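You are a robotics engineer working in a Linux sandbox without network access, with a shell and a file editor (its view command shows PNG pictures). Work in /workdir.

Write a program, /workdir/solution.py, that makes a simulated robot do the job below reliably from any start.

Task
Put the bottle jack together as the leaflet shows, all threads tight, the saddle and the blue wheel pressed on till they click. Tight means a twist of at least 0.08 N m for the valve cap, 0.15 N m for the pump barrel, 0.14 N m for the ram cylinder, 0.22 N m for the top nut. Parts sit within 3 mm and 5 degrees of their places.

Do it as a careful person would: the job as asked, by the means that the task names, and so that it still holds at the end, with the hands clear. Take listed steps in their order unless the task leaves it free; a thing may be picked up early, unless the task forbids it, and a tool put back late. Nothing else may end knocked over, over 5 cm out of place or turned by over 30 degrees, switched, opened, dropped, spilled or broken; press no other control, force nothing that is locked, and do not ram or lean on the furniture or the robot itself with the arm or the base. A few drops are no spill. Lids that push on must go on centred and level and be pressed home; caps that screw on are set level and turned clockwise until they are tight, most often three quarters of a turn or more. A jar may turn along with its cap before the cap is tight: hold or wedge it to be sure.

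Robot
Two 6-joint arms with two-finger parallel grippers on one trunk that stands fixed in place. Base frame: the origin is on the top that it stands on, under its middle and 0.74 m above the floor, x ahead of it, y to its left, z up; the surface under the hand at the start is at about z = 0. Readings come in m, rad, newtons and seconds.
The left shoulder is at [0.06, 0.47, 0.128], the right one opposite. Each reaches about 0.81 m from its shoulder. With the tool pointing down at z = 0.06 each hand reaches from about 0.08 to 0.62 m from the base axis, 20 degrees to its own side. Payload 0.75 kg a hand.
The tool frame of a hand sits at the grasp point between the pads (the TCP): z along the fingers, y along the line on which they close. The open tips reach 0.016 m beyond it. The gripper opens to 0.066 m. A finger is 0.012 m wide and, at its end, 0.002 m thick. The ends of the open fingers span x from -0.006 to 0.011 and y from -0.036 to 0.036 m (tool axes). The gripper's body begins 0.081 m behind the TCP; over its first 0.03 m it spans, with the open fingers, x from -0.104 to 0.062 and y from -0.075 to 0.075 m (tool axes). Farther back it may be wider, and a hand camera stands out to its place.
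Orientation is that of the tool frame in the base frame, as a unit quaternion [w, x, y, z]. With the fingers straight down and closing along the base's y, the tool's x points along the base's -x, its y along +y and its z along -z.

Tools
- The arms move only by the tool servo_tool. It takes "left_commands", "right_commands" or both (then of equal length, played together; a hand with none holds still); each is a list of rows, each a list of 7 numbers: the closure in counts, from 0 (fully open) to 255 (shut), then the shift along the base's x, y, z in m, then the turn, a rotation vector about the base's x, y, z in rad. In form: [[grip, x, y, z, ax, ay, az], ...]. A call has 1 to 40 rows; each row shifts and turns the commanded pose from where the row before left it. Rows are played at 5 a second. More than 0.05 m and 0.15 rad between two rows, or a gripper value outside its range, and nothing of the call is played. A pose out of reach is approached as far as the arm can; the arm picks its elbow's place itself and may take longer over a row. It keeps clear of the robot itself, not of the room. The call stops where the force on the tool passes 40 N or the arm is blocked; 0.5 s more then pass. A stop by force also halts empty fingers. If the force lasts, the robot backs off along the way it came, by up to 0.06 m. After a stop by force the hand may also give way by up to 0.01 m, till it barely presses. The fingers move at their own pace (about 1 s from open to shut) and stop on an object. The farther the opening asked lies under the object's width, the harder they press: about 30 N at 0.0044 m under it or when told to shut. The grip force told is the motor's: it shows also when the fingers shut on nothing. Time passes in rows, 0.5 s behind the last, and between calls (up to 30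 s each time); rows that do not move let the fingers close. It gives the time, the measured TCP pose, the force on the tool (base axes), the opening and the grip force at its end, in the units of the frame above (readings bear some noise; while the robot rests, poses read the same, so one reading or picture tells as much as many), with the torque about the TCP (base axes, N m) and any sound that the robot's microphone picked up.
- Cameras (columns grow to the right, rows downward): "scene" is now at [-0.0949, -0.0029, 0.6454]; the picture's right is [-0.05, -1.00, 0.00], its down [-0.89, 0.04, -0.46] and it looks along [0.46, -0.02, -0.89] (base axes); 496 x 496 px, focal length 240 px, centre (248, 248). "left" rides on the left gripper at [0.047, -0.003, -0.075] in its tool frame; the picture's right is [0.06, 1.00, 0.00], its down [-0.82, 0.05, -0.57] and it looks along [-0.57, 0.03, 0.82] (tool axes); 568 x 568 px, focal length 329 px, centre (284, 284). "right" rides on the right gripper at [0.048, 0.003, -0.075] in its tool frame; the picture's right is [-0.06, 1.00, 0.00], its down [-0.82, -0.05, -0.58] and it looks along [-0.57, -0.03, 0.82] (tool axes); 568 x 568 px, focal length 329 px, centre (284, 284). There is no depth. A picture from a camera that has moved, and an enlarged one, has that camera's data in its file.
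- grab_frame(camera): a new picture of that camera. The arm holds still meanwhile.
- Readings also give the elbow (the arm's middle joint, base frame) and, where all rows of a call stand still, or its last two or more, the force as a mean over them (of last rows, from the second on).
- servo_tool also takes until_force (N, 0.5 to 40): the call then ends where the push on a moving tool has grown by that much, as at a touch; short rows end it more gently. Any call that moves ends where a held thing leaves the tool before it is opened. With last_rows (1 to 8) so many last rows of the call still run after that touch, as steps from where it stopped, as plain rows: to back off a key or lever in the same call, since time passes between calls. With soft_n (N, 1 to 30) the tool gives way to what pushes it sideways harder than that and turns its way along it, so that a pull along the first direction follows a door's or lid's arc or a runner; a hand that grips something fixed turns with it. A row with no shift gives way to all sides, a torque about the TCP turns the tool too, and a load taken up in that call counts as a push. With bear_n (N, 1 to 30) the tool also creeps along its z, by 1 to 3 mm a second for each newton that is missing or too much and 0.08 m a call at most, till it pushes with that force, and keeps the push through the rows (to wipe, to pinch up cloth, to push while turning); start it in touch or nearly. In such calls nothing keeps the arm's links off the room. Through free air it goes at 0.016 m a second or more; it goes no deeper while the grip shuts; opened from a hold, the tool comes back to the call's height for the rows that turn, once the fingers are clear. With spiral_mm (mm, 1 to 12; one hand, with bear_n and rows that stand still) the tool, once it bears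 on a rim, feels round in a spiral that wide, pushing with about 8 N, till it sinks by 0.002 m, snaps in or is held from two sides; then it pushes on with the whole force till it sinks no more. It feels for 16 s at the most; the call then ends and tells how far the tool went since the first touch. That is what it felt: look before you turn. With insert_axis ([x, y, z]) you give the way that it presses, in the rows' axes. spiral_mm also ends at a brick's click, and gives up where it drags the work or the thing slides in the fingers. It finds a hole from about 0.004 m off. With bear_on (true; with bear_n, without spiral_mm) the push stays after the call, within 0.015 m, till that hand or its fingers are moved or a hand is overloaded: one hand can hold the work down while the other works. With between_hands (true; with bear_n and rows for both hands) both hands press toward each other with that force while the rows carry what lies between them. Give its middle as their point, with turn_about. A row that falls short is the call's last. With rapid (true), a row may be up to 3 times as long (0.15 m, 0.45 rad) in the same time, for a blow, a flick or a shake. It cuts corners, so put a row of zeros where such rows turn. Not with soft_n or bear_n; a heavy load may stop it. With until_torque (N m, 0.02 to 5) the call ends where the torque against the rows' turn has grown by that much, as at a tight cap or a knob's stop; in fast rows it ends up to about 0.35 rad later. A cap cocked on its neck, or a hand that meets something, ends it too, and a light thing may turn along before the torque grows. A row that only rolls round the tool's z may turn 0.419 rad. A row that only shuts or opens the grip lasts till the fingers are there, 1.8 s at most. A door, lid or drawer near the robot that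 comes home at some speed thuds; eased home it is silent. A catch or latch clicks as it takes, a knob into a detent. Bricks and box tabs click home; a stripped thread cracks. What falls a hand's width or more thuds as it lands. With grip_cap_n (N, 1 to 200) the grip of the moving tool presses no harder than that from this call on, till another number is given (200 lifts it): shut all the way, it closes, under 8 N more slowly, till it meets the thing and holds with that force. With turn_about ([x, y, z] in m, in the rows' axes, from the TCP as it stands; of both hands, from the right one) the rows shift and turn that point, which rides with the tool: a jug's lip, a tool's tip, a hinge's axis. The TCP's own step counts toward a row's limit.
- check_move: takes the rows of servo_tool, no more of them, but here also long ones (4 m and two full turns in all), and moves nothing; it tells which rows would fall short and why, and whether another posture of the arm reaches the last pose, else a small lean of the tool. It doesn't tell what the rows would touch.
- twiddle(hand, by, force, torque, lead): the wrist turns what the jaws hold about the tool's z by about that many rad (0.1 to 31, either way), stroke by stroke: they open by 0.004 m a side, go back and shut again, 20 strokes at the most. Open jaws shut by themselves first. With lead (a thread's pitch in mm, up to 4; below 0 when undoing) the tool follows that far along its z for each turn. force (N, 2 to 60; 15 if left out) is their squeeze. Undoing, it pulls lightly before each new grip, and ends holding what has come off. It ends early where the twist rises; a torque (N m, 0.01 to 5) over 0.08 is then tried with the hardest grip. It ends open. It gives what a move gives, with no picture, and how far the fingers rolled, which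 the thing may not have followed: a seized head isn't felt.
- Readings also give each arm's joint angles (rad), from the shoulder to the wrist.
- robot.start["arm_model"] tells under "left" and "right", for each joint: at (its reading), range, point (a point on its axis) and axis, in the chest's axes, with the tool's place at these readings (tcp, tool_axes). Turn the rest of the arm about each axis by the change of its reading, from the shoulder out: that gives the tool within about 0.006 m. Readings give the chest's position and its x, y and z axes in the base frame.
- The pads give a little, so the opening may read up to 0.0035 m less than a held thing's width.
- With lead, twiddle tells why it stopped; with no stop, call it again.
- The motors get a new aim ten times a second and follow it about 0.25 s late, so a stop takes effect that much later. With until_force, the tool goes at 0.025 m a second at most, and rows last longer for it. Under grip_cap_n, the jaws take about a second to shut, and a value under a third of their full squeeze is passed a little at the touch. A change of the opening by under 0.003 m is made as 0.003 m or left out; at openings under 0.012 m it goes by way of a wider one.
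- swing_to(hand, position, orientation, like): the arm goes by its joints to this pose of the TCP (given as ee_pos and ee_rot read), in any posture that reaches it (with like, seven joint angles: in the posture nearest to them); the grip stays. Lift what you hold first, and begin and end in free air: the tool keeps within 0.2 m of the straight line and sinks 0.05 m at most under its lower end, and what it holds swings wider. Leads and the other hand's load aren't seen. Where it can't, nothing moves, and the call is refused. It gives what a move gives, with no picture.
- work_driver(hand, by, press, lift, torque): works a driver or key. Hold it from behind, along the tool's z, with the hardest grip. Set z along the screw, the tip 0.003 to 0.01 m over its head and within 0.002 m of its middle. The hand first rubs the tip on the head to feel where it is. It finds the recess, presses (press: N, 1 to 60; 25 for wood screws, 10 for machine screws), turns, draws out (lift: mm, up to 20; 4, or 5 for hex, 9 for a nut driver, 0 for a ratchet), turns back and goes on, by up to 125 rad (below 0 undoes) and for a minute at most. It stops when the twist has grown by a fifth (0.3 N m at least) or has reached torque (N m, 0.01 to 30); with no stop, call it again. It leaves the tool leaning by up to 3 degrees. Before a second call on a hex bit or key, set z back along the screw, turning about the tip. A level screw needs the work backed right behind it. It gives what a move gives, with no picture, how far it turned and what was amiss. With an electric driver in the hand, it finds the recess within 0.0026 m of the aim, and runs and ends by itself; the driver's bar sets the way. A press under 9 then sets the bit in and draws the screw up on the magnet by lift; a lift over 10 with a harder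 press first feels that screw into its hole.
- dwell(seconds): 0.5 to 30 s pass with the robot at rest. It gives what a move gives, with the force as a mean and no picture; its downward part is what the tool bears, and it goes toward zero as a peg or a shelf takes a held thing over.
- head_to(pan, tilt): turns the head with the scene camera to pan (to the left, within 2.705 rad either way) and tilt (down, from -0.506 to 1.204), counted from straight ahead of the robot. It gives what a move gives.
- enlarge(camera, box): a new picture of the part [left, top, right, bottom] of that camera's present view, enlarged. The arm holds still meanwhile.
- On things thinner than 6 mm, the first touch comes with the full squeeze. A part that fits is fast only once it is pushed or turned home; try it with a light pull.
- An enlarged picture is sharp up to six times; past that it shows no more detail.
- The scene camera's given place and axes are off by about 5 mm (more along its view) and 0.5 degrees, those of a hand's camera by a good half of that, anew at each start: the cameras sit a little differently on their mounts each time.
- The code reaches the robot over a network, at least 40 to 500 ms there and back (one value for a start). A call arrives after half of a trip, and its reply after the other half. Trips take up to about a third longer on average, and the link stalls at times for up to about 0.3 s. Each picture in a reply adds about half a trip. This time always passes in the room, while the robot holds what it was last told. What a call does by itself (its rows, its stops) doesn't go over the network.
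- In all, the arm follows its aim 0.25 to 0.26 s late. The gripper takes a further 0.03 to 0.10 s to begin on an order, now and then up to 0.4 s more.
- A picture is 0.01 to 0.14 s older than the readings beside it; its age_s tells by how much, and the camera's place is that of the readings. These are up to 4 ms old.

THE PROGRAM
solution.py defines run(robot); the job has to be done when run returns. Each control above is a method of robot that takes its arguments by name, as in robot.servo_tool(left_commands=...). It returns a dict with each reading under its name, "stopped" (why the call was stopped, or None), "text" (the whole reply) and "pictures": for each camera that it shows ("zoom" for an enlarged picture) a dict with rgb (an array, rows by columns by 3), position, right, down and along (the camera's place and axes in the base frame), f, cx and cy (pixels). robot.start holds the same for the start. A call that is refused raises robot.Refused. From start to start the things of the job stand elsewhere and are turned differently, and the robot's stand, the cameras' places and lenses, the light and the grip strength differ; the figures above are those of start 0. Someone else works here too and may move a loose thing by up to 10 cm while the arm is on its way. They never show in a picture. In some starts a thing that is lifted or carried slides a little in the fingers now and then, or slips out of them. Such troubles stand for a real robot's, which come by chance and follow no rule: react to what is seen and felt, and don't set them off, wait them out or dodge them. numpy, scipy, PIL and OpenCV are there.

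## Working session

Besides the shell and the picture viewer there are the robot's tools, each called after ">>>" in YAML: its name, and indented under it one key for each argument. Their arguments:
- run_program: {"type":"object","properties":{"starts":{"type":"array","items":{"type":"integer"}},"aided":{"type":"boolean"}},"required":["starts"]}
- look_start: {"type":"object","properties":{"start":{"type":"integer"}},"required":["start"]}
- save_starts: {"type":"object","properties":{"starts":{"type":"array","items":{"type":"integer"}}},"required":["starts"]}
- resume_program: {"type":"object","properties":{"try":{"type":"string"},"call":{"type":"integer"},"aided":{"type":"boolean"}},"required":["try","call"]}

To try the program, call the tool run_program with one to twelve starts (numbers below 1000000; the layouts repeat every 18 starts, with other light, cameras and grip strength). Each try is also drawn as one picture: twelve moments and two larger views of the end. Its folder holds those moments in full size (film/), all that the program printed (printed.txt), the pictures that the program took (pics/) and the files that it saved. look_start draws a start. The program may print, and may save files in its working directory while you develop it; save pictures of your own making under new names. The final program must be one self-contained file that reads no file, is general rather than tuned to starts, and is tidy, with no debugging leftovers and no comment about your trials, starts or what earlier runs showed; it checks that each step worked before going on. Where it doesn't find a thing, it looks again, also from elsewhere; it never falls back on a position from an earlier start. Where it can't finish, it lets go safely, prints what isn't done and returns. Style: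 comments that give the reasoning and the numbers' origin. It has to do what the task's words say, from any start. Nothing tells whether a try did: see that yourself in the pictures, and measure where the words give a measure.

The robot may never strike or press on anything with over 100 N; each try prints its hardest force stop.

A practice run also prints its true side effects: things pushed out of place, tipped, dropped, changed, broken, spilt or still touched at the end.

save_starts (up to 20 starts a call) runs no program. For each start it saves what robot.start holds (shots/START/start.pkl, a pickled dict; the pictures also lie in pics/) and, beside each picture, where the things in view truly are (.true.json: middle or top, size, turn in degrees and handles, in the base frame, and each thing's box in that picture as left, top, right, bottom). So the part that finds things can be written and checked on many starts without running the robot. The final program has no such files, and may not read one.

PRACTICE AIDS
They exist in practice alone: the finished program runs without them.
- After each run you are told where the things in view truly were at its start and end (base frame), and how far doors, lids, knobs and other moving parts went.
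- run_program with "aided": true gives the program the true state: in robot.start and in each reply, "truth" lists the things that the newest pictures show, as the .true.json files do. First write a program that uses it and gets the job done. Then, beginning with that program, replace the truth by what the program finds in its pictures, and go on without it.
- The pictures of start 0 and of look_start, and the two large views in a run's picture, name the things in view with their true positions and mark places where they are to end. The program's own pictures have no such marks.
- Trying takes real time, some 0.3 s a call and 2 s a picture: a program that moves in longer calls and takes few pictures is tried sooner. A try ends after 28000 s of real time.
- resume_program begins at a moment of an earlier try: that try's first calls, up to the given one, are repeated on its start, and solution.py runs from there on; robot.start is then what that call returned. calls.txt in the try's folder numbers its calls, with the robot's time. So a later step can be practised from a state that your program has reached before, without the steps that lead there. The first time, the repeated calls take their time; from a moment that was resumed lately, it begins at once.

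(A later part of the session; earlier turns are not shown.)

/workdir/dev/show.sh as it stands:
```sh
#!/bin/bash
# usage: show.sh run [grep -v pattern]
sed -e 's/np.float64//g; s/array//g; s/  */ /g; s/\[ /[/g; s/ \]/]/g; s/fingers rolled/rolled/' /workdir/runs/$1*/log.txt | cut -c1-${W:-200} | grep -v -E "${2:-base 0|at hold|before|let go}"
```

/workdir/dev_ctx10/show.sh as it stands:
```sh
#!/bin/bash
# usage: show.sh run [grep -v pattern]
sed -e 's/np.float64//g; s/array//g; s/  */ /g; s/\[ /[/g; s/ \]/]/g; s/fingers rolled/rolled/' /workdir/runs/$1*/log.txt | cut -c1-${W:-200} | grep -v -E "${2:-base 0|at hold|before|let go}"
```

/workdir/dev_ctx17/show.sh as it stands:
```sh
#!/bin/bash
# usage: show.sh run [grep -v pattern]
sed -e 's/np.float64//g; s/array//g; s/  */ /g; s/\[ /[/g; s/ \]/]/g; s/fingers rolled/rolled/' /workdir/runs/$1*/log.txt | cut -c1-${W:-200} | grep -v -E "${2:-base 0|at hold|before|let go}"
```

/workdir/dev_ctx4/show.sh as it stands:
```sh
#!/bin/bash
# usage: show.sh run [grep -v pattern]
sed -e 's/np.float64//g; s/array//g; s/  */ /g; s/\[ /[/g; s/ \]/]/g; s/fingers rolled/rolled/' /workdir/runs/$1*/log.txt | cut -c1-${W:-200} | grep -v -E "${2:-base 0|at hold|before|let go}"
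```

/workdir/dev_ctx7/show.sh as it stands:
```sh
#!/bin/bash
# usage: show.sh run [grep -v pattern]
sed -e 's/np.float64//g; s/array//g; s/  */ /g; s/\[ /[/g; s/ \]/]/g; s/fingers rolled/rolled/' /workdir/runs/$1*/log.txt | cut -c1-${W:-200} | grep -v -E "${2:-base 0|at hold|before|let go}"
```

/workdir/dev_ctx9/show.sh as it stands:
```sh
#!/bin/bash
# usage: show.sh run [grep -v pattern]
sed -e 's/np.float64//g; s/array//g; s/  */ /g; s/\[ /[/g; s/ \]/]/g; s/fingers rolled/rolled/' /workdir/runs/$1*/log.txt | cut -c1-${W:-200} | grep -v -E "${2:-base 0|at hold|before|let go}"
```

```bash
cd /workdir/dev; for s in 164 177; do n=$(grep -n "saved 17 " /workdir/runs/056_start$s/log.txt | cut -d: -f1); W=150 ./show.sh 056_start$s "XXX" | tail -n +$n | grep -v -E "at hold|let go|saved|advance|unsuited|travel|trim|base 0" | awk '!(/stock/ && p~/stock/){print} {p=$0}' | head -42; echo; done; grep -h "seated handle" /workdir/runs/05[046]_*/log.txt | awk '{printf "%s ", $4}'
```

```text
[1753] plan handle 1.707 right tilts [30, 30] to [319.46 1.53 93.] cam [-0.87 -0.] hold Hold(station=95, lean=-2.0943951023931953, aside=0, cant=0, ri
[1756] refind handle 0.869 [1.59 2.9 0.] 1.018
[1767] gripped 20.400 33.100 [-1.65 0.13 -0.81 -1.38 -2.98 3.2]
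[1771] TROUBLE the handle slipped out of the fingers
[1784] refresh True []
[1784] stock []
[1791] plan handle 1.794 right tilts [30, 30] to [319.88 1.2 93.] cam [0.87 0.] hold Hold(station=95, lean=2.0943951023931953, aside=0, cant=0, rise=0
[1794] refind handle 0.870 [0.69 0.98 0.] 0.174
[1803] gripped 20.400 33.200 [0.71 0.41 -0.3 2.17 -2. 0.25]
[1809] load handle False 20.400 ((0.49), ([-0.46, -0.27, 0.97, -0.03, 0.21, 0.05])) ((0.51), ([-1.06, -0.3 , 1.6 , -0.01, -0.07, 0.03]))
[1814] load handle False 20.400 ((0.51), ([-0.3 , -0.01, 0.27, 0.01, -0.11, -0.01])) ((0.51), ([-0.5 , -0.02, 0.56, 0.01, -0.31, -0.02]))
[1822] bear left 2.5 side [0.14 0.43 -1.57] tilt [0.13 -0.15 -0.45] F [6.01 10.21 -1.86] w 20.4 
[1823] bear left -1.2 side [-0.33 -1.01 -1.34] tilt [-0.47 0.37 0.73] F [7.13 9.67 -2.26] w 20.4 
[1824] bear left -1.1 side [-0.58 -1.77 -1.26] tilt [-0.68 0.5 1.16] F [8.43 9.01 -2.29] w 20.4 
[1830] seated handle 0.098 0.098 [-0.02 -0.02 1.01] 0.319
[1833] seated handle 0.172 0.172 [0. 0.07 0.42] 0.596
[1836] seated handle 0.125 0.125 [0.03 0.14 -0.3] 0.783
[1836] TROUBLE the handle is not on its seat
[1845] refresh True []
[1845] stock []
[1852] rake handle right [-0.71 -0.71 0.] 0.550 25 -30 0 -18.960
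[1869] TROUBLE the handle had to be pushed out of its corner
[1881] refresh True []
[1881] stock []
[1888] TROUBLE no hand can get at the handle
[1900] refresh True []
[1900] stock []
[1903] TROUBLE no hand can get at the handle
[1912] refresh True []
[1912] stock []
[1915] TROUBLE no hand can get at the handle
[1924] refresh True []
[1924] stock []
[1927] TROUBLE no hand can get at the handle
[1936] refresh True []
[1936] stock []
[1939] TROUBLE no hand can get at the handle
[1948] refresh True []
[1948] stock []
[1951] TROUBLE no hand can get at the handle

[2164] plan handle 0.166 right tilts [0, 0] to [257.5 0. 11.] cam [0.04 1.] hold Hold(station=95, lean=1.5707963267948966, aside=0, cant=0, rise=0)
[2168] refind handle 0.902 [-5.48 1.05 -0.] -0.643
[2178] gripped 20.400 31.400 [0.71 0.2 0.49 1.7 1.17 2.45]
[2184] load handle False 20.400 ((0.56), ([-0.42, 0.44, 0.11, 0. , 0.08, -0.07])) ((0.56), ([-0.69, 0.44, 0.32, 0.01, 0.09, -0.07]))
[2188] put left -0.4 side [-0.69 2.36 0.] tilt [-0.33 0.22 -0.51] F [-0.63 -3.2 2.11] w 20.4 
[2193] plan handle 0.621 left tilts [0, 0] to [324.42 227.02 93.] cam [1. 0.] hold Hold(station=95, lean=1.5707963267948966, aside=0, cant=0, rise=0)
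[2197] refind handle 0.921 [0.58 -1.65 0.] 0.208
[2206] gripped 20.400 30.500 [0.97 0.88 -0.88 -4.73 2.01 1.85]
[2212] load handle False 20.400 ((0.51), ([0.68, -0.5 , -0.07, 0.01, -0.08, -0.13])) ((0.52), ([1.19, -0.53, -0.52, 0.02, -0.04, -0.12]))
[2217] load handle False 20.400 ((0.52), ([0.29, -0.06, -0.27, 0. , -0.11, 0.04])) ((0.52), ([0.59, -0.06, -0.54, 0. , -0.09, 0.06]))
[2226] bear left 4.9 side [-1.05 -0.03 -0.35] tilt [-0.14 0.06 0.21] F [-3.34 1.92 -1.28] w 20.4 
[2227] bear left 2.5 side [0.71 0.02 -1.68] tilt [0.02 0.37 0.22] F [-4.27 5.93 -0.53] w 20.4 
[2228] bear left 2.5 side [0.9 0.03 -1.69] tilt [0.02 0.37 0.22] F [-3.56 6.3 -0.91] w 20.4 
[2234] seated handle 0.114 0.114 [0. 0.01 0.04] 0.047
[2237] seated handle 0.232 0.232 [-0.05 0.12 0.92] 0.316
[2240] seated handle 0.464 0.464 [-0.39 -0.7 2.03] 0.537
[2240] TROUBLE the handle is not on its seat
[2249] refresh True []
[2249] stock []
[2255] plan handle 0.617 left tilts [0, 0] to [325.44 226.81 93.] cam [1. -0.] hold Hold(station=95, lean=1.5707963267948966, aside=0, cant=0, rise=0)
[2258] refind handle 0.065 [-11.43 10.95 0.] 1.395
[2261] refind handle 0.078 [25.92 -24.53 0.] 0.214
[2261] TROUBLE the handle is not where it was
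[2270] refresh True []
[2270] stock ['handle']
[2276] seated handle 0.205 0.205 [-0.09 0.14 0.73] 0.790
[2279] seated handle 0.606 0.606 [-0.19 -0.28 0.54] 0.518
[2282] seated handle 0.208 0.208 [-0.03 0.04 0.74] 0.423
[2285] seated handle 0.566 0.566 [-0.17 -0.27 0.4] 0.518

0.114 0.790 0.449 0.713 0.598 0.160 0.517 0.112 0.749 0.108 0.552 0.801 0.816 0.775 0.101 0.843 0.541 0.666 0.519 0.135 0.632 0.571 0.650 0.163 0.671 0.646 0.457 0.673 0.688 0.098 0.172 0.125 0.756 0.742 0.227 0.620 0.465 0.206 0.654 0.763 0.457 0.625 0.114 0.232 0.464 0.205 0.606 0.208 0.566 0.593 
```

```bash
cd /workdir/dev; export OMP_NUM_THREADS=1; sed -n 1,75p m2*.py | grep -n -i -B1 -A4 '"lever"\|"handle"\|^PIVOT' | cut -c1-170; sed -n 84,125p m2*.py; sed -n 1,14p m8*.py; sed -n 135,254p m8*.py
```

```text
11-RING, STUD, WHEEL_STUD = (-27, 0), (65, 0), (55, -33)
12:PIVOT = (23, 0, 93)
13-FORK = 14.4   # half the outer width of the fork
14-RACK = [("seal", (0, 0, 0)), ("seal", (-80, 0, 0)), ("washer", (58, -17, 0))]
15-
16-
--
71-    "plunger": [rod(STEEL, 5, 0.3, 35.6), rod(STEEL, 12.4, 35.6, 41.7, 0.8)],
72:    "lever": [box(BLACK, -8.7, 8.7, -7.9, 7.9, 0, 69), rod(BLACK, 9.4, 69, 107), hole(6.5, (0, 0, 107)),
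73-              hole(4.5, (0, 7.9, 9), -X * np.pi / 2), hole(4.5, (0, -7.9, 9), X * np.pi / 2)],
74-    "pin": [rod(STEEL, 3.9, 0.3, 34.3), rod(BRASS, 10.3, 34.3, 55.7)],
75:    "handle": [rod(STEEL, 6, 0.3, 80), rod(RED, 11.25, 80, 163.5, 1.5)],

def lying(length, radius, other=None):
    """How a round part lies, with its middle over the origin and its z along x. With other, it
    rests on that radius at its own origin and on the first one at its far end."""
    other = radius if other is None else other
    slope = np.arctan2(radius - other, length)
    return pose((-length / 2 * MM, 0, other * MM), Y * (np.pi / 2 - slope))


def standing(height=0.0):
    return pose((0, 0, height * MM))


def overturned(length):
    return pose((0, 0, length * MM), X * np.pi)


# The ways in which each kind rests, each with the turn after which it looks the same (0: any).
# The first is how it is laid out for the job; the others occur after a fall.
FULL, HALF = 2 * np.pi, np.pi
RESTS = {
    "base": [(standing(), FULL)],
    "valve": [(standing(), 0), (lying(24, 6), HALF)],
    "cap": [(standing(), 0), (lying(25, 14), FULL), (overturned(25), 0)],
    "washer": [(standing(16), 0), (standing(), 0)],
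    "barrel": [(lying(41, 12.6), FULL), (standing(), 0), (overturned(41), 0)],
    "seal": [(standing(16), 0), (standing(), 0)],
    "cylinder": [(lying(115, 15.6), HALF), (standing(), 0)],
    "ram": [(standing(), 0), (lying(146, 11), FULL)],
    "tank": [(standing(), 0), (lying(90, 25), FULL), (overturned(90), 0)],
    "nut": [(standing(), FULL / 6), (overturned(26), FULL / 6), (lying(26, 27), FULL)],
    "wheel": [(standing(), 0), (lying(16.6, 12), FULL), (overturned(16.6), 0)],
    "saddle": [(standing(), 0), (lying(16, 15.5), FULL), (overturned(16), 0)],
    "spring": [(standing(), 0), (lying(20, 11), HALF)],
    "plunger": [(standing(), 0), (lying(36, 12.4, 5), FULL), (overturned(42), 0)],
    "lever": [(lying(107, 9.2), FULL)],
    "pin": [(lying(56, 9.8), FULL), (overturned(56), 0)],
    "handle": [(lying(165, 11), FULL)],
}
# The parts whose ends look alike, with their lengths.
EITHER_WAY = {"spring": 20, "seal": 5, "washer": 2.4, "valve": 24, "cylinder": 115}



# ---------------------------------------------------------------- where to take hold

PAD = np.array([2, 0, 10]) * MM   # the middle of the pads' flat ends, in the tool's axes

# For each kind: its width between the fingers and the places along its axis at which it may be taken,
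# in mm, the best first. They leave the fingertips clear of what the part goes into.
HOLDS = {
    "valve": (10.6, [22.5, 13]), "cap": (28.1, [15, 10]), "washer": (26.5, [1.5]), "barrel": (25, [32, 22]),
    "seal": (4.5, [4]), "cylinder": (30.7, [100, 62]), "ram": (22, [126, 80]), "tank": (49, [72, 50]),
    "nut": (46.2, [14]), "wheel": (24, [11.5, 6]), "saddle": (31, [10.5, 6]), "spring": (22, [14.5, 10]),
    "plunger": (25, [40]), "lever": (15.8, [52]), "pin": (20, [46]), "handle": (22, [95]), "base": (2 * FORK, [40]),
}
            way = np.vstack([way, way[0] + np.outer([-0.5, 0.5], np.eye(6)[5]) * stroke(self.kind)])
        spare = min(map(leeway, way))
        # A load makes the arm hang, so that its aim is straighter than the elbow is.
        weight, bend = HEAVY.get(self.kind, (0, 0))[0], way[:, 2].min() - CRANK
        # The weights that the elbow, the wrist and the tool bring to bear on the shoulder, which stalls at some 12 N m.
        elbow, wrist, _ = links(arm.shoulder, way[0])
        burden = (np.array([elbow, wrist, tool[:3, 3]]) - arm.shoulder[:3, 3]) @ turn(Z * way[0][0]) @ X @ [9.3, 8.8, 3.9 + weight]
        if spare < 0 or bend < 0.4 + 0.05 * weight or burden > 11.6 or np.abs(way - way[0]).max() > 1.5:
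            return np.inf, None
        stretch = (1 + 3 * weight) * max(0, 0.95 - bend) ** 2 + 2 * max(0, burden - 10.5) ** 2
        # A pose at which something went wrong before is shunned, so that the next try is a different one.
        stretch += 0.4 * arm.mishaps_at(tool, 0.06)
        # A leaning hand sees the ram end on, and would not notice if it hung askew.
        leaning = 3 if self.seat and self.kind == "ram" else 0.6 if self.kind == "seal" else 1
        return leaning * tilt ** 2 + stretch + 0.03 * abs(way[0][5]) + 3 * max(0, 0.15 - spare), way

    def squeeze(self, arm, way):
        """How little room the hand has on that way. The fingertips may come closer to things than the rest."""
        room, least = self.rooms[arm], 0.012
        width = opening(self.width) if self.seat else min(OPEN, self.width + 0.008)
        for q in way:
            least = room.clearance(q, width, enough=least, tips=False)
            if least < 1.5 * MM:
                return np.inf
        tips = min(room.clearance(way[0], w, enough=0.008) for w in (width, self.width))
        if tips < (-1.5 * MM if self.seat else 0):
            return np.inf
        return 0.5 * (1 - least / 0.012) ** 2 + 0.25 * (1 - tips / 0.008) ** 2

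    def admits(self, arm, tool):
        """Whether the arm reaches that pose of the tool, and has room there."""
        way = [arm.joints(T) for T in self.stations(tool)]
        return min(map(leeway, way)) > 0 and self.squeeze(arm, way) < np.inf

    def blindness(self, arm, tool):
        """How badly the hand's camera sees the base when the part is about to go in."""
        if self.seat is None:
            return 0
        camera = self.stations(tool)[1] @ arm.mount
        far = cast([(self.base.solids, inv(camera) @ self.base.T)], SIGHTS)[0]
        near = np.mean(far < 0.07)
        return 2 * near + max(0, 0.5 - 1.5 * (np.mean(far < np.inf) - near))

    def best(self, arm, hold):
        """The least cost of a hold over the rolls about the part's axis, and the tool's pose for it."""
        if (arm, hold) not in self.known:
            best = np.inf, None
            weight, height = HEAVY.get(self.kind, (0, 0))
            # The pads bear a twist of some 0.06 N m.
            if weight * abs(hold.station - height) * MM * np.hypot(*self.T[:2, 2]) < 0.06:
                tools = [self.T @ hold_on(hold, roll) for roll in rolls(self.kind, self.seat)]
                for (cost, way), tool in sorted(((self.strain(arm, T), T) for T in tools), key=lambda offer: offer[0][0]):
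                    if cost >= best[0] - 0.01:
                        break
                    cost += self.blindness(arm, tool)
                    if cost < best[0]:
                        best = min(best, (cost + self.squeeze(arm, way), tool), key=lambda offer: offer[0])
            self.known[arm, hold] = best
        return self.known[arm, hold]

    def workable(self, bound=np.inf):
        return any(self.best(arm, hold)[0] + extra < bound for hold, extra in ways_to_hold(self.kind, self.T) for arm in self.rooms)


def direct(arm, start, goal):
    """Whether the joints let the hand go straight from over one pose to over another. If not, a leaning
    hand may have to tilt on its way, and a heavy load swivels then."""
    way = np.array([arm.joints(shifted(between(start, goal, share), Z * 0.04)) for share in np.linspace(0, 1, 12)])
    return min(map(leeway, way)) > 0 and np.abs(np.diff(way, axis=0)).max() < 1


class Move:
    """The easiest way to take a part from one site to another, if there is one under the bound."""

    def __init__(self, start, goal, bound=np.inf):
        self.start, self.goal, self.cost = start, goal, np.inf
        for (hold, cost), arm in itertools.product(ways_to_hold(start.kind, start.T), start.rooms):
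            for site in sorted((start, goal), key=lambda site: not site.known):
                if cost < min(bound, self.cost):
                    cost += site.best(arm, hold)[0]
            if cost < min(bound, self.cost):
                take, leave = start.best(arm, hold)[1], goal.best(arm, hold)[1]
                if start.kind in HEAVY and hold.lean and not direct(arm, take, leave):
                    cost += 1.2
                if cost < min(bound, self.cost):
                    self.cost, self.arm, self.hold, self.take, self.leave = cost, arm, hold, take, leave


def cheapest(moves):
    return min(moves, key=lambda move: move.cost)


def rooms_of(bench, bodies):
    return {arm: Room(arm, bodies) for arm in bench.arms.values()}


def sites_of(rooms, thing):
    """A loose thing's site; two, if it lies and either end may go first."""
    flips = [overturned(EITHER_WAY[thing.kind])] if thing.either_way and abs(thing.T[2, 2]) < 0.5 else []
    return [Site(rooms, thing.kind, thing.T @ flip) for flip in [np.eye(4), *flips]]


def seat_site(rooms, seat, base):
    return Site(rooms, seat.kind, base.T @ seat.entry, seat, base)


def stages(rooms, kind, near, lift=0.0):
    """Sites on the table at which a part can be set down: at eight spots with room around them, near to given points."""
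    room = next(iter(rooms.values()))
    grid = [np.array([x, y, 0]) for x in np.arange(0.1, 0.55, 0.025) for y in np.arange(-0.4, 0.41, 0.025)]
    gaps = [room.gap(p + np.outer([0.02, 0.08], Z), enough=0.1, table=False) for p in grid]
    merits = [gap - 0.1 * min(np.linalg.norm(p - n) for n in near) - 0.1 * abs(p[1]) for p, gap in zip(grid, gaps)]
    spots = []
    for k in np.argsort(merits)[::-1]:
        if gaps[k] > 0.035 and len(spots) < 8 and all(np.linalg.norm(grid[k] - p) > 0.07 for p in spots):
            spots.append(grid[k])
    rests = [rest for rest, _ in RESTS[kind] if rest[2, 2] > -0.5 and carry(rest, skin_of(kind))[:, 2].min() < 5 * MM]
    poses = [pose(spot + Z * lift, Z * yaw) @ rest for spot in spots for rest in rests
             for yaw in (np.arange(0, FULL, 45 * DEG) if abs(rest[2, 2]) < 0.5 else [0])]
    return [Site(rooms, kind, T) for T in poses if room.gap(carry(T, skin_of(kind)), table=False) > 0.02]
```

```bash
cd /workdir/dev; export OMP_NUM_THREADS=1; python3 v.py 056_start168 1801r,1837r,1852lr,1916r 325
```

```text
(no output)
```

View /tmp/a.png

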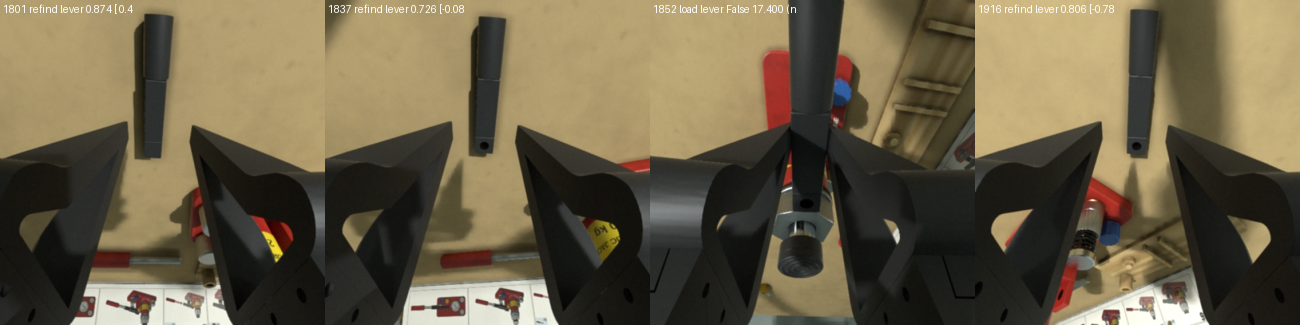

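```bash
cd /workdir/dev; ls; wc -l m*.py; cat m8*.py
```

```text
ax.py
ba.py
basefit.pkl
basefit.py
basefit2.py
basefit3.pkl
basefit3.py
build.sh
cal.pkl
cl.py
cq.py
devhead.py
dims.txt
ed.py
fing.py
fing2.py
jt.py
kin.py
kin2.py
landed.py
layouts.pkl
lib.py
m1_geometry.py
m2_parts.py
m3_vision.py
m4_find.py
m5_arm.py
m6_room.py
m7_bench.py
m8_plan.py
m9_job.py
mk.sh
show.sh
snaps.py
strokes.py
t_cal.py
t_cal2.py
t_cal3.py
t_cal4.py
t_cast.py
t_dims.py
t_fake.py
t_find.py
t_fric.py
t_guard.py
t_heavy.py
t_hue.py
t_hyst.py
t_load.py
t_pin.py
t_plan.py
t_rests.py
t_room.py
t_seal.py
t_site.py
t_slide.py
t_step.py
t_suit.py
t_sv.py
t_sv2.py
t_sv3.py
t_sv4.py
t_sv5.py
t_why.py
tidy.py
tr.py
v.py
x_c.py
x_cant.py
x_close.py
x_common.py
x_drag.py
x_guard.py
x_hook.py
x_probe.py
x_raw.py
x_ring.py
x_ring2.py
x_step.py
x_steps.py
x_sv.py
x_test.py
x_wash.py
zs.py
   259 m1_geometry.py
   144 m2_parts.py
   139 m3_vision.py
   236 m4_find.py
   235 m5_arm.py
   142 m6_room.py
   385 m7_bench.py
   407 m8_plan.py
   944 m9_job.py
  2891 total


# ---------------------------------------------------------------- where to take hold

PAD = np.array([2, 0, 10]) * MM   # the middle of the pads' flat ends, in the tool's axes

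# For each kind: its width between the fingers and the places along its axis at which it may be taken,
# in mm, the best first. They leave the fingertips clear of what the part goes into.
HOLDS = {
    "valve": (10.6, [22.5, 13]), "cap": (28.1, [15, 10]), "washer": (26.5, [1.5]), "barrel": (25, [32, 22]),
    "seal": (4.5, [4]), "cylinder": (30.7, [100, 62]), "ram": (22, [126, 80]), "tank": (49, [72, 50]),
    "nut": (46.2, [14]), "wheel": (24, [11.5, 6]), "saddle": (31, [10.5, 6]), "spring": (22, [14.5, 10]),
    "plunger": (25, [40]), "lever": (15.8, [52]), "pin": (20, [46]), "handle": (22, [95]), "base": (2 * FORK, [40]),
}
RINGS = ("washer", "seal")
FLUSH = 7   # the place at which a ring is taken from the bare table: the fingertips are level with its underside
# The twist that the task asks for in N m, and the thread's pitch in mm.
SCREWED = {"cap": (0.08, 1.5), "barrel": (0.15, 1.5), "cylinder": (0.14, 2), "nut": (0.22, 2)}
# Weight in N and height of its middle in mm, of the parts heavy enough to swivel between the fingers.
HEAVY = {"cylinder": (3.3, 57), "ram": (4.1, 70), "tank": (3.2, 45), "nut": (2.3, 12), "lever": (2.0, 50), "handle": (1.6, 85)}
WALL = 24.6   # a seal squashes in a grip across it, so it is taken by its wall, this many mm from its middle
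# A hand that leans outward by more than a finger's back slopes, 26 degrees, gets down beside the cylinder. It has the
# wall, 4 mm wide and 5 high, by two corners then, and the nearer it squeezes along their diagonal the less the wall rolls.
CANT = 38 * DEG
CLICKED = ("wheel", "saddle")
FRAIL = ("washer", "spring", "lever")   # these swivel in the fingers, unfelt, if they are pushed onto a rim with over 4 N
SHORT = ("cap", "nut", "wheel", "saddle", "spring")
# A hold: the place on the part's axis and the hand's lean about the line on which the fingers close; for a seal,
# how far off its axis the pads are and how the hand leans outward from there; for a part
# that lies too low for the fingertips, how far over its axis the pads' middle is.
Hold = collections.namedtuple("Hold", "station lean aside cant rise", defaults=(0, 0, 0, 0))
# Lines of sight over the part of a hand's picture that the fingers leave free.
SIGHTS = unit([(x, y, 1) for x in np.linspace(-0.75, 0.75, 9) for y in np.linspace(-0.75, -0.05, 5)])


def opening(width):
    """How far the fingers open to leave a part. Inside a seal there is little room, but its wall must be free to tip over."""
    return min(OPEN, width + (0.006 if width < 0.0075 else 0.01))


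def stroke(kind):
    """By how much the hand turns to and fro when it screws; beside the barrel the post is in the way."""
    return 0.56 if kind == "barrel" else np.pi / 3


class Seat:
    """A part's place in the base's axes. It comes from the side that way points to, and starts to
    go in depth before it; from clear before it on, the hand is free to go any way. A light push
    leaves it short of its place by the length of a thread or a catch, or, for a thin ring, by what
    the fingertips stand out."""

    def __init__(self, kind, at, depth, clear=0, short=0, axis=Z, way=None, stand_off=0):
        self.kind, self.T = kind, pose(np.array(at) * MM, swing(Z, axis))
        self.entry = shifted(self.T, axis * stand_off * MM)
        self.depth, self.clear, self.short = depth * MM, max(depth, clear) * MM, short * MM
        self.way = axis if way is None else way
        self.solids = [solid.placed(self.T) for solid in SHAPE[kind]]


# The leaflet's steps 2 to 17.
STEPS = [
    *(Seat("valve", (*port, PLATE), 13.7) for port in PORTS),
    *(Seat("cap", (*port, 23.5), 8.2, 18, short=4.5) for port in PORTS),
    Seat("washer", (*STUD, PLATE), 12.8, short=5),
    Seat("barrel", (*STUD, 20.3), 10.5, short=4.5),
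    Seat("seal", (*RING, PLATE), 15, short=15),
    Seat("cylinder", (*RING, PLATE), 11.2, short=6),
    Seat("ram", (*RING, PLATE), 115),
    Seat("tank", (*RING, 23), 30, 141),
    Seat("seal", (*RING, 109), 4.5, 55.5, short=4.5),
    Seat("nut", (*RING, 114.5), 18.5, 50, short=8),
    Seat("wheel", (*WHEEL_STUD, 22.3), 10.4, short=3),
    Seat("saddle", (*RING, 154.5), 9.5, short=3),
    Seat("spring", (*STUD, 56), 5),
    Seat("plunger", (*STUD, 40.5), 20.5, 36),
    Seat("lever", (14, 0, PIVOT[2]), 17.5, axis=X, way=Z, stand_off=3.5),
    Seat("pin", (PIVOT[0], 19.5, PIVOT[2]), 34, axis=-Y),
    Seat("handle", (83, 0, PIVOT[2]), 38, axis=X),
]


def drawn_back(tool, by):
    return nudged(tool, [0, 0, -by, 0, 0, 0])


def hold_on(hold, roll=0):
    """The tool's pose in a part's axes. With no lean it comes from the part's far end."""
    on_axis = pose((0, 0, hold.station * MM), turn(Z * roll) @ DOWN) @ pose(-X * np.sign(hold.lean) * hold.rise * MM, Y * hold.lean)
    return on_axis @ pose(Y * hold.aside * MM, X * hold.cant) @ pose(-PAD)


def rolls(kind, seated):
    """The turns about its axis at which a part can be held. Only square to the post can the hand work the barrel."""
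    return np.arange(0, FULL, HALF if kind == "lever" or kind == "barrel" and seated else FULL / 6 if kind == "nut" else 15 * DEG)


def ways_to_hold(kind, T):
    """The holds on a part that lies at T, each with what it costs to take a lesser place on the part."""
    flush = kind in RINGS and T[2, 3] < 0.01
    rise = 3.5 if kind == "valve" and abs(T[2, 2]) < 0.5 else 0
    # To turn a short part over, the hand has to lean less to the side of its bracket than to that of its camera.
    between_steps = [side * lean for side in (1, -1) for lean in (37.5, 52.5, 127.5, 142.5) if kind in SHORT]
    holds = [(Hold(station, lean * DEG, aside, rise=rise), 0.2 * rank) for lean in sorted([*range(-165, 181, 15), *between_steps], key=abs)
             for rank, station in enumerate([FLUSH] if flush else HOLDS[kind][1]) for aside in ((WALL, -WALL) if kind == "seal" else (0,))]
    # A canted hand has the middle of the wall 1.3 mm beyond that of its pads, so that the tips stand out little.
    return holds + [(Hold(2.5 + 1.3 * np.cos(CANT), 0, side * (WALL + 1.3 * np.sin(CANT)), side * CANT), 0)
                    for side in (1, -1) if kind == "seal" and not flush]


class Site:
    """A pose at which a part lies, or is to be set, and how well each arm can hold it there."""

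    def __init__(self, rooms, kind, T, seat=None, base=None):
        self.rooms, self.kind, self.T, self.seat, self.base = rooms, kind, T, seat, base
        self.width = HOLDS[kind][0] * MM
        self.known = {}

    def stations(self, tool):
        """The poses that the tool passes, from the hold on outward."""
        if self.seat is not None:
            out = self.base.T[:3, :3] @ self.seat.way
            last = 0 if self.kind in SCREWED or self.kind in CLICKED else self.seat.short
            way = [shifted(tool, out * d) for d in (last, self.seat.depth, self.seat.clear + 0.02)]
            return way + [drawn_back(way[0], 0.045)]
        return [tool, drawn_back(tool, 0.03), drawn_back(tool, 0.07), shifted(tool, Z * 0.04)]

    def strain(self, arm, tool):
        """How awkward that pose of the tool is for the arm, and its joint angles on the way out."""
        tilt = np.arccos(np.clip(-tool[2, 2], -1, 1))
        askew = abs(tool[2, 1]) > 0.1 and self.kind != "seal"
        if askew or tilt > 70 * DEG or (self.seat and self.kind in SCREWED and tilt > 5 * DEG):
            return np.inf, None
        way = np.array([arm.joints(T) for T in self.stations(tool)])
        if self.seat and self.kind in SCREWED:
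            way = np.vstack([way, way[0] + np.outer([-0.5, 0.5], np.eye(6)[5]) * stroke(self.kind)])
        spare = min(map(leeway, way))
        # A load makes the arm hang, so that its aim is straighter than the elbow is.
        weight, bend = HEAVY.get(self.kind, (0, 0))[0], way[:, 2].min() - CRANK
        # The weights that the elbow, the wrist and the tool bring to bear on the shoulder, which stalls at some 12 N m.
        elbow, wrist, _ = links(arm.shoulder, way[0])
        burden = (np.array([elbow, wrist, tool[:3, 3]]) - arm.shoulder[:3, 3]) @ turn(Z * way[0][0]) @ X @ [9.3, 8.8, 3.9 + weight]
        if spare < 0 or bend < 0.4 + 0.05 * weight or burden > 11.6 or np.abs(way - way[0]).max() > 1.5:
            return np.inf, None
        stretch = (1 + 3 * weight) * max(0, 0.95 - bend) ** 2 + 2 * max(0, burden - 10.5) ** 2
        # A pose at which something went wrong before is shunned, so that the next try is a different one.
        stretch += 0.4 * arm.mishaps_at(tool, 0.06)
        # A leaning hand sees the ram end on, and would not notice if it hung askew.
        leaning = 3 if self.seat and self.kind == "ram" else 0.6 if self.kind == "seal" else 1
        return leaning * tilt ** 2 + stretch + 0.03 * abs(way[0][5]) + 3 * max(0, 0.15 - spare), way

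    def squeeze(self, arm, way):
        """How little room the hand has on that way. The fingertips may come closer to things than the rest."""
        room, least = self.rooms[arm], 0.012
        width = opening(self.width) if self.seat else min(OPEN, self.width + 0.008)
        for q in way:
            least = room.clearance(q, width, enough=least, tips=False)
            if least < 1.5 * MM:
                return np.inf
        tips = min(room.clearance(way[0], w, enough=0.008) for w in (width, self.width))
        if tips < (-1.5 * MM if self.seat else 0):
            return np.inf
        return 0.5 * (1 - least / 0.012) ** 2 + 0.25 * (1 - tips / 0.008) ** 2

    def admits(self, arm, tool):
        """Whether the arm reaches that pose of the tool, and has room there."""
        way = [arm.joints(T) for T in self.stations(tool)]
        return min(map(leeway, way)) > 0 and self.squeeze(arm, way) < np.inf

    def blindness(self, arm, tool):
        """How badly the hand's camera sees the base when the part is about to go in."""
        if self.seat is None:
            return 0
        camera = self.stations(tool)[1] @ arm.mount
        far = cast([(self.base.solids, inv(camera) @ self.base.T)], SIGHTS)[0]
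        near = np.mean(far < 0.07)
        return 2 * near + max(0, 0.5 - 1.5 * (np.mean(far < np.inf) - near))

    def best(self, arm, hold):
        """The least cost of a hold over the rolls about the part's axis, and the tool's pose for it."""
        if (arm, hold) not in self.known:
            best = np.inf, None
            weight, height = HEAVY.get(self.kind, (0, 0))
            # The pads bear a twist of some 0.06 N m.
            if weight * abs(hold.station - height) * MM * np.hypot(*self.T[:2, 2]) < 0.06:
                tools = [self.T @ hold_on(hold, roll) for roll in rolls(self.kind, self.seat)]
                for (cost, way), tool in sorted(((self.strain(arm, T), T) for T in tools), key=lambda offer: offer[0][0]):
                    if cost >= best[0] - 0.01:
                        break
                    cost += self.blindness(arm, tool)
                    if cost < best[0]:
                        best = min(best, (cost + self.squeeze(arm, way), tool), key=lambda offer: offer[0])
            self.known[arm, hold] = best
        return self.known[arm, hold]

    def workable(self, bound=np.inf):
        return any(self.best(arm, hold)[0] + extra < bound for hold, extra in ways_to_hold(self.kind, self.T) for arm in self.rooms)


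def direct(arm, start, goal):
    """Whether the joints let the hand go straight from over one pose to over another. If not, a leaning
    hand may have to tilt on its way, and a heavy load swivels then."""
    way = np.array([arm.joints(shifted(between(start, goal, share), Z * 0.04)) for share in np.linspace(0, 1, 12)])
    return min(map(leeway, way)) > 0 and np.abs(np.diff(way, axis=0)).max() < 1


class Move:
    """The easiest way to take a part from one site to another, if there is one under the bound."""

    def __init__(self, start, goal, bound=np.inf):
        self.start, self.goal, self.cost = start, goal, np.inf
        for (hold, cost), arm in itertools.product(ways_to_hold(start.kind, start.T), start.rooms):
            for site in sorted((start, goal), key=lambda site: not site.known):
                if cost < min(bound, self.cost):
                    cost += site.best(arm, hold)[0]
            if cost < min(bound, self.cost):
                take, leave = start.best(arm, hold)[1], goal.best(arm, hold)[1]
                if start.kind in HEAVY and hold.lean and not direct(arm, take, leave):
                    cost += 1.2
                if cost < min(bound, self.cost):
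                    self.cost, self.arm, self.hold, self.take, self.leave = cost, arm, hold, take, leave


def cheapest(moves):
    return min(moves, key=lambda move: move.cost)


def rooms_of(bench, bodies):
    return {arm: Room(arm, bodies) for arm in bench.arms.values()}


def sites_of(rooms, thing):
    """A loose thing's site; two, if it lies and either end may go first."""
    flips = [overturned(EITHER_WAY[thing.kind])] if thing.either_way and abs(thing.T[2, 2]) < 0.5 else []
    return [Site(rooms, thing.kind, thing.T @ flip) for flip in [np.eye(4), *flips]]


def seat_site(rooms, seat, base):
    return Site(rooms, seat.kind, base.T @ seat.entry, seat, base)


def stages(rooms, kind, near, lift=0.0):
    """Sites on the table at which a part can be set down: at eight spots with room around them, near to given points."""
    room = next(iter(rooms.values()))
    grid = [np.array([x, y, 0]) for x in np.arange(0.1, 0.55, 0.025) for y in np.arange(-0.4, 0.41, 0.025)]
    gaps = [room.gap(p + np.outer([0.02, 0.08], Z), enough=0.1, table=False) for p in grid]
    merits = [gap - 0.1 * min(np.linalg.norm(p - n) for n in near) - 0.1 * abs(p[1]) for p, gap in zip(grid, gaps)]
    spots = []
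    for k in np.argsort(merits)[::-1]:
        if gaps[k] > 0.035 and len(spots) < 8 and all(np.linalg.norm(grid[k] - p) > 0.07 for p in spots):
            spots.append(grid[k])
    rests = [rest for rest, _ in RESTS[kind] if rest[2, 2] > -0.5 and carry(rest, skin_of(kind))[:, 2].min() < 5 * MM]
    poses = [pose(spot + Z * lift, Z * yaw) @ rest for spot in spots for rest in rests
             for yaw in (np.arange(0, FULL, 45 * DEG) if abs(rest[2, 2]) < 0.5 else [0])]
    return [Site(rooms, kind, T) for T in poses if room.gap(carry(T, skin_of(kind)), table=False) > 0.02]


def rack_sites(bench, rooms):
    """The free places for a seal on the rack."""
    poses = [rack.T @ pose(np.array(at) * MM) @ RESTS[kind][0][0] for rack in bench.fixtures[1:] for kind, at in RACK if kind == "seal"]
    return [Site(rooms, "seal", T) for T in poses if all(np.linalg.norm(thing.centre - T[:3, 3]) > 0.04 for thing in bench.loose)]


def first_move(bench, thing, seat):
    """The first move of the easiest route to the seat, if there is one. A part that lies the wrong way, or out of
    reach of the arm that can fit it, is set down on the table on the way, once or twice;
    a seal also on its rack, as a canted hand can't take it from the table."""
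    rooms = rooms_of(bench, bench.bodies(without=[thing]))
    starts, goal = sites_of(rooms, thing), seat_site(rooms, seat, bench.base)
    best = cheapest(Move(start, goal) for start in starts)
    least, stop = best.cost, 1.5   # a stop on the way costs as much as a tool that leans by 70 degrees
    if least < stop + 0.5:
        return best
    reached, leading = [], []
    stops = rack_sites(bench, rooms) * (thing.kind == "seal") + stages(rooms, thing.kind, [thing.centre, bench.base.centre])
    for stage in sorted(stops, key=lambda stage: -stage.T[2, 2]):
        if least < 3.5 * stop and stage.T[2, 2] < 0.5 < goal.T[2, 2]:
            break
        first = cheapest(Move(start, stage, least - stop) for start in starts)
        last = Move(stage, goal, least - stop)
        reached, leading = reached + [first], leading + [last]
        detour = sum(np.linalg.norm((stage.T - end.T)[:2, 3]) for end in (starts[0], goal)) - np.linalg.norm((goal.T - thing.T)[:2, 3])
        if first.cost + stop + last.cost + detour < least:
            best, least = first, first.cost + stop + last.cost + detour
    for first, last in sorted(itertools.product(reached, leading), key=lambda pair: pair[0].cost + pair[1].cost):
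        ends = first.cost + last.cost + 2 * stop
        if least > max(3.5 * stop, ends) and Move(first.goal, last.start, least - ends).cost < least - ends:
            return first
    return best if least < np.inf else None


def blocker(bench, thing, seat):
    """The loose part, if any, that keeps the hands from a thing or from its seat."""
    for where in [thing.centre] + ([carry(bench.base.T, seat.T[:3, 3])] if seat else []):
        near = sorted((t for t in bench.loose if t is not thing), key=lambda t: np.linalg.norm((t.centre - where)[:2]))
        for count in range(min(len(near), 6) + 1):
            rooms = rooms_of(bench, bench.bodies(without=[thing, *near[:count]]))
            sites = sites_of(rooms, thing) if np.array_equal(where, thing.centre) else [seat_site(rooms, seat, bench.base)]
            if any(site.workable() for site in sites):
                if count:
                    return near[count - 1]
                break
    return None


def move_aside(bench, thing, places):
    """The move that takes a thing out of the way, and a hand's width from the base at each of its places, or None."""
    bodies = bench.bodies(without=[thing])
    spots = stages(rooms_of(bench, bodies + [([box(RED, -110, 110, -70, 70, 0, 60)], B) for B in places]
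                            + [([rod(RED, 50, 0, 60)], upright(thing.T))]), thing.kind, [thing.centre])
    rooms = rooms_of(bench, bodies)
    starts, best = sites_of(rooms, thing), None
    for spot in spots:
        move = cheapest(Move(start, Site(rooms, thing.kind, spot.T), best.cost if best else np.inf) for start in starts)
        if move.cost < np.inf:
            best = move
    return best


# ---------------------------------------------------------------- where the base is to stand

def handle_room(bench, B):
    """How much room the handle has on its way into a base at B."""
    seat = STEPS[-1]
    axis = carry(B @ seat.T, np.outer(np.linspace(0.02, 0.165 + seat.clear + 0.024, 12), Z))
    return Room(bench.arms["left"], [thing.body for thing in bench.fixtures]).gap(axis, 0.012)


def suits(bench, B, bound, shove):
    """Whether all steps that are left can be done on a base at B, none with a cost over the bound.
    Rings can't be handed over, as they are hard to take from the bare table. Once the tank is on, the base
    can hardly be slid any more, so the last steps must still be possible if the work shoves it by that much."""
    if handle_room(bench, B) < 0.008:
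        return False
    rings = [thing for thing in bench.loose if thing.kind in RINGS and thing.T[2, 3] > 0.01]

    def site_of(n, T):
        base = Thing("base", T)
        base.fitted = bench.base.fitted + [solid for earlier in bench.to_fit[:n] for solid in earlier.solids]
        return seat_site(rooms_of(bench, [thing.body for thing in [base, *bench.fixtures]]), bench.to_fit[n], base)

    for n, seat in reversed(list(enumerate(bench.to_fit))):
        site = site_of(n, B)
        shoved = [shifted(B, -shove * unit(B[:3, 3])) @ pose(rot=Z * side * shove / 0.1) for side in (-1, 1) if seat in STEPS[-5:]]
        if (not site.workable(bound) or not all(site_of(n, T).workable() for T in shoved)
                or any(Move(Site(site.rooms, ring.kind, ring.T), site, bound).cost > bound for ring in rings if ring.kind == seat.kind)):
            log("unsuited", seat.kind, B[:2, 3], yaw_of(B) / DEG)
            return False
    return True


class Slide:
    """The easiest way to slide the base to a goal, held low on its post. It is too heavy to be lifted."""

    def __init__(self, bench, goal):
        self.goal, self.cost = goal, np.inf
        self.places = [between(bench.base.T, goal, share) for share in np.linspace(0, 1, 7)]
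        fixed = [thing.body for thing in bench.fixtures]
        sites = [Site(rooms_of(bench, fixed + [(bench.base.solids, B)]), "base", B) for B in self.places]
        for arm, lean, roll in itertools.product(bench.arms.values(), range(-45, 46, 15), range(0, 360, 90)):
            hold = pose(X * 22 * MM) @ hold_on(Hold(HOLDS["base"][1][0], lean * DEG), roll * DEG)
            strains, ways = zip(*(site.strain(arm, site.T @ hold) for site in sites))
            # Pulling takes the arm's strength as a load does, so it keeps its elbow bent.
            if max(strains) < np.inf and np.abs(np.diff([way[0] for way in ways], axis=0)).max() < 1:
                cost = max(strains) + 6 * max(0, 0.95 + CRANK - min(way[0][2] for way in ways)) ** 2
                if cost < self.cost:
                    cost += max(site.squeeze(arm, way) for site, way in zip(sites, ways))
                if cost < self.cost:
                    self.cost, self.arm, self.hold, self.ways = cost, arm, hold, ways

    def in_the_way(self, bench):
        """The loose things that the base or the hand would meet."""
        def meets_hand(thing):
            room = Room(self.arm, [thing.body])
            return any(room.clearance(q, 0.05, enough=0.008) < 0.008 for q in [*self.ways[0], *self.ways[-1], *(w[0] for w in self.ways)])

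        return [thing for thing in bench.loose if swept(self.places, carry(thing.T, skin_of(thing.kind))).any() or meets_hand(thing)]


def swept(places, points):
    """Which points come within 12 mm of the base's plate at one of its places."""
    return np.any([np.all(np.abs(carry(inv(B), points)[:, :2]) < [0.099, 0.059], axis=1) for B in places], axis=0)


def best_slide(bench):
    """The least slide after which the base suits all steps well, if there is one. The left arm has to reach the
    base's middle with a bent elbow, as the rings are on its side. A part that is in the way counts like 8 cm of sliding."""
    start, room = bench.base.T, Room(bench.arms["left"], [thing.body for thing in bench.fixtures])
    rack = next((thing.centre for thing in bench.loose if thing.kind in RINGS), start[:3, 3])
    shoulder = bench.nearer_arm(rack).shoulder[:3, 3]
    skins = [carry(thing.T, skin_of(thing.kind)[::3]) for thing in bench.loose]
    rim, offers = np.array([(x, y, 10) for x, y in rounded(87, 47, 12)] + [(x, y, 10) for x in (-40, 0, 40) for y in (-47, 47)]) * MM, []
    for dx, dy, yaw in itertools.product(np.arange(-0.2, 0.21, 0.025), np.arange(-0.2, 0.21, 0.025), np.arange(-120, 121, 15) * DEG):
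        B = shifted(start, [dx, dy, 0]) @ pose(rot=Z * yaw)
        if 0.28 < np.linalg.norm((carry(B, [RING[0] * MM, 0, 0]) - shoulder)[:2]) < 0.475 and handle_room(bench, B) > 0.03:
            places = [between(start, B, share) for share in np.linspace(0, 1, 5)]
            if room.gap(np.vstack([carry(place, rim) for place in places[1:]]), table=False) > 0.015:
                hits = np.add.reduceat(swept(places, np.vstack(skins)), np.cumsum([0] + [len(skin) for skin in skins[:-1]]))
                length = np.hypot(dx, dy) + 0.08 * abs(yaw)
                offers.append((length + 0.08 * np.count_nonzero(hits), length, B))
    best, least = None, np.inf
    for guess, length, B in sorted(offers, key=lambda offer: offer[0])[:80]:
        if guess < least - 0.01:
            slide = Slide(bench, B)
            cost = length + 0.08 * len(slide.in_the_way(bench)) if slide.cost < np.inf else np.inf
            if cost < least - 0.01 and suits(bench, B, 1.35, 0.012):
                best, least = slide, cost
    return best
```

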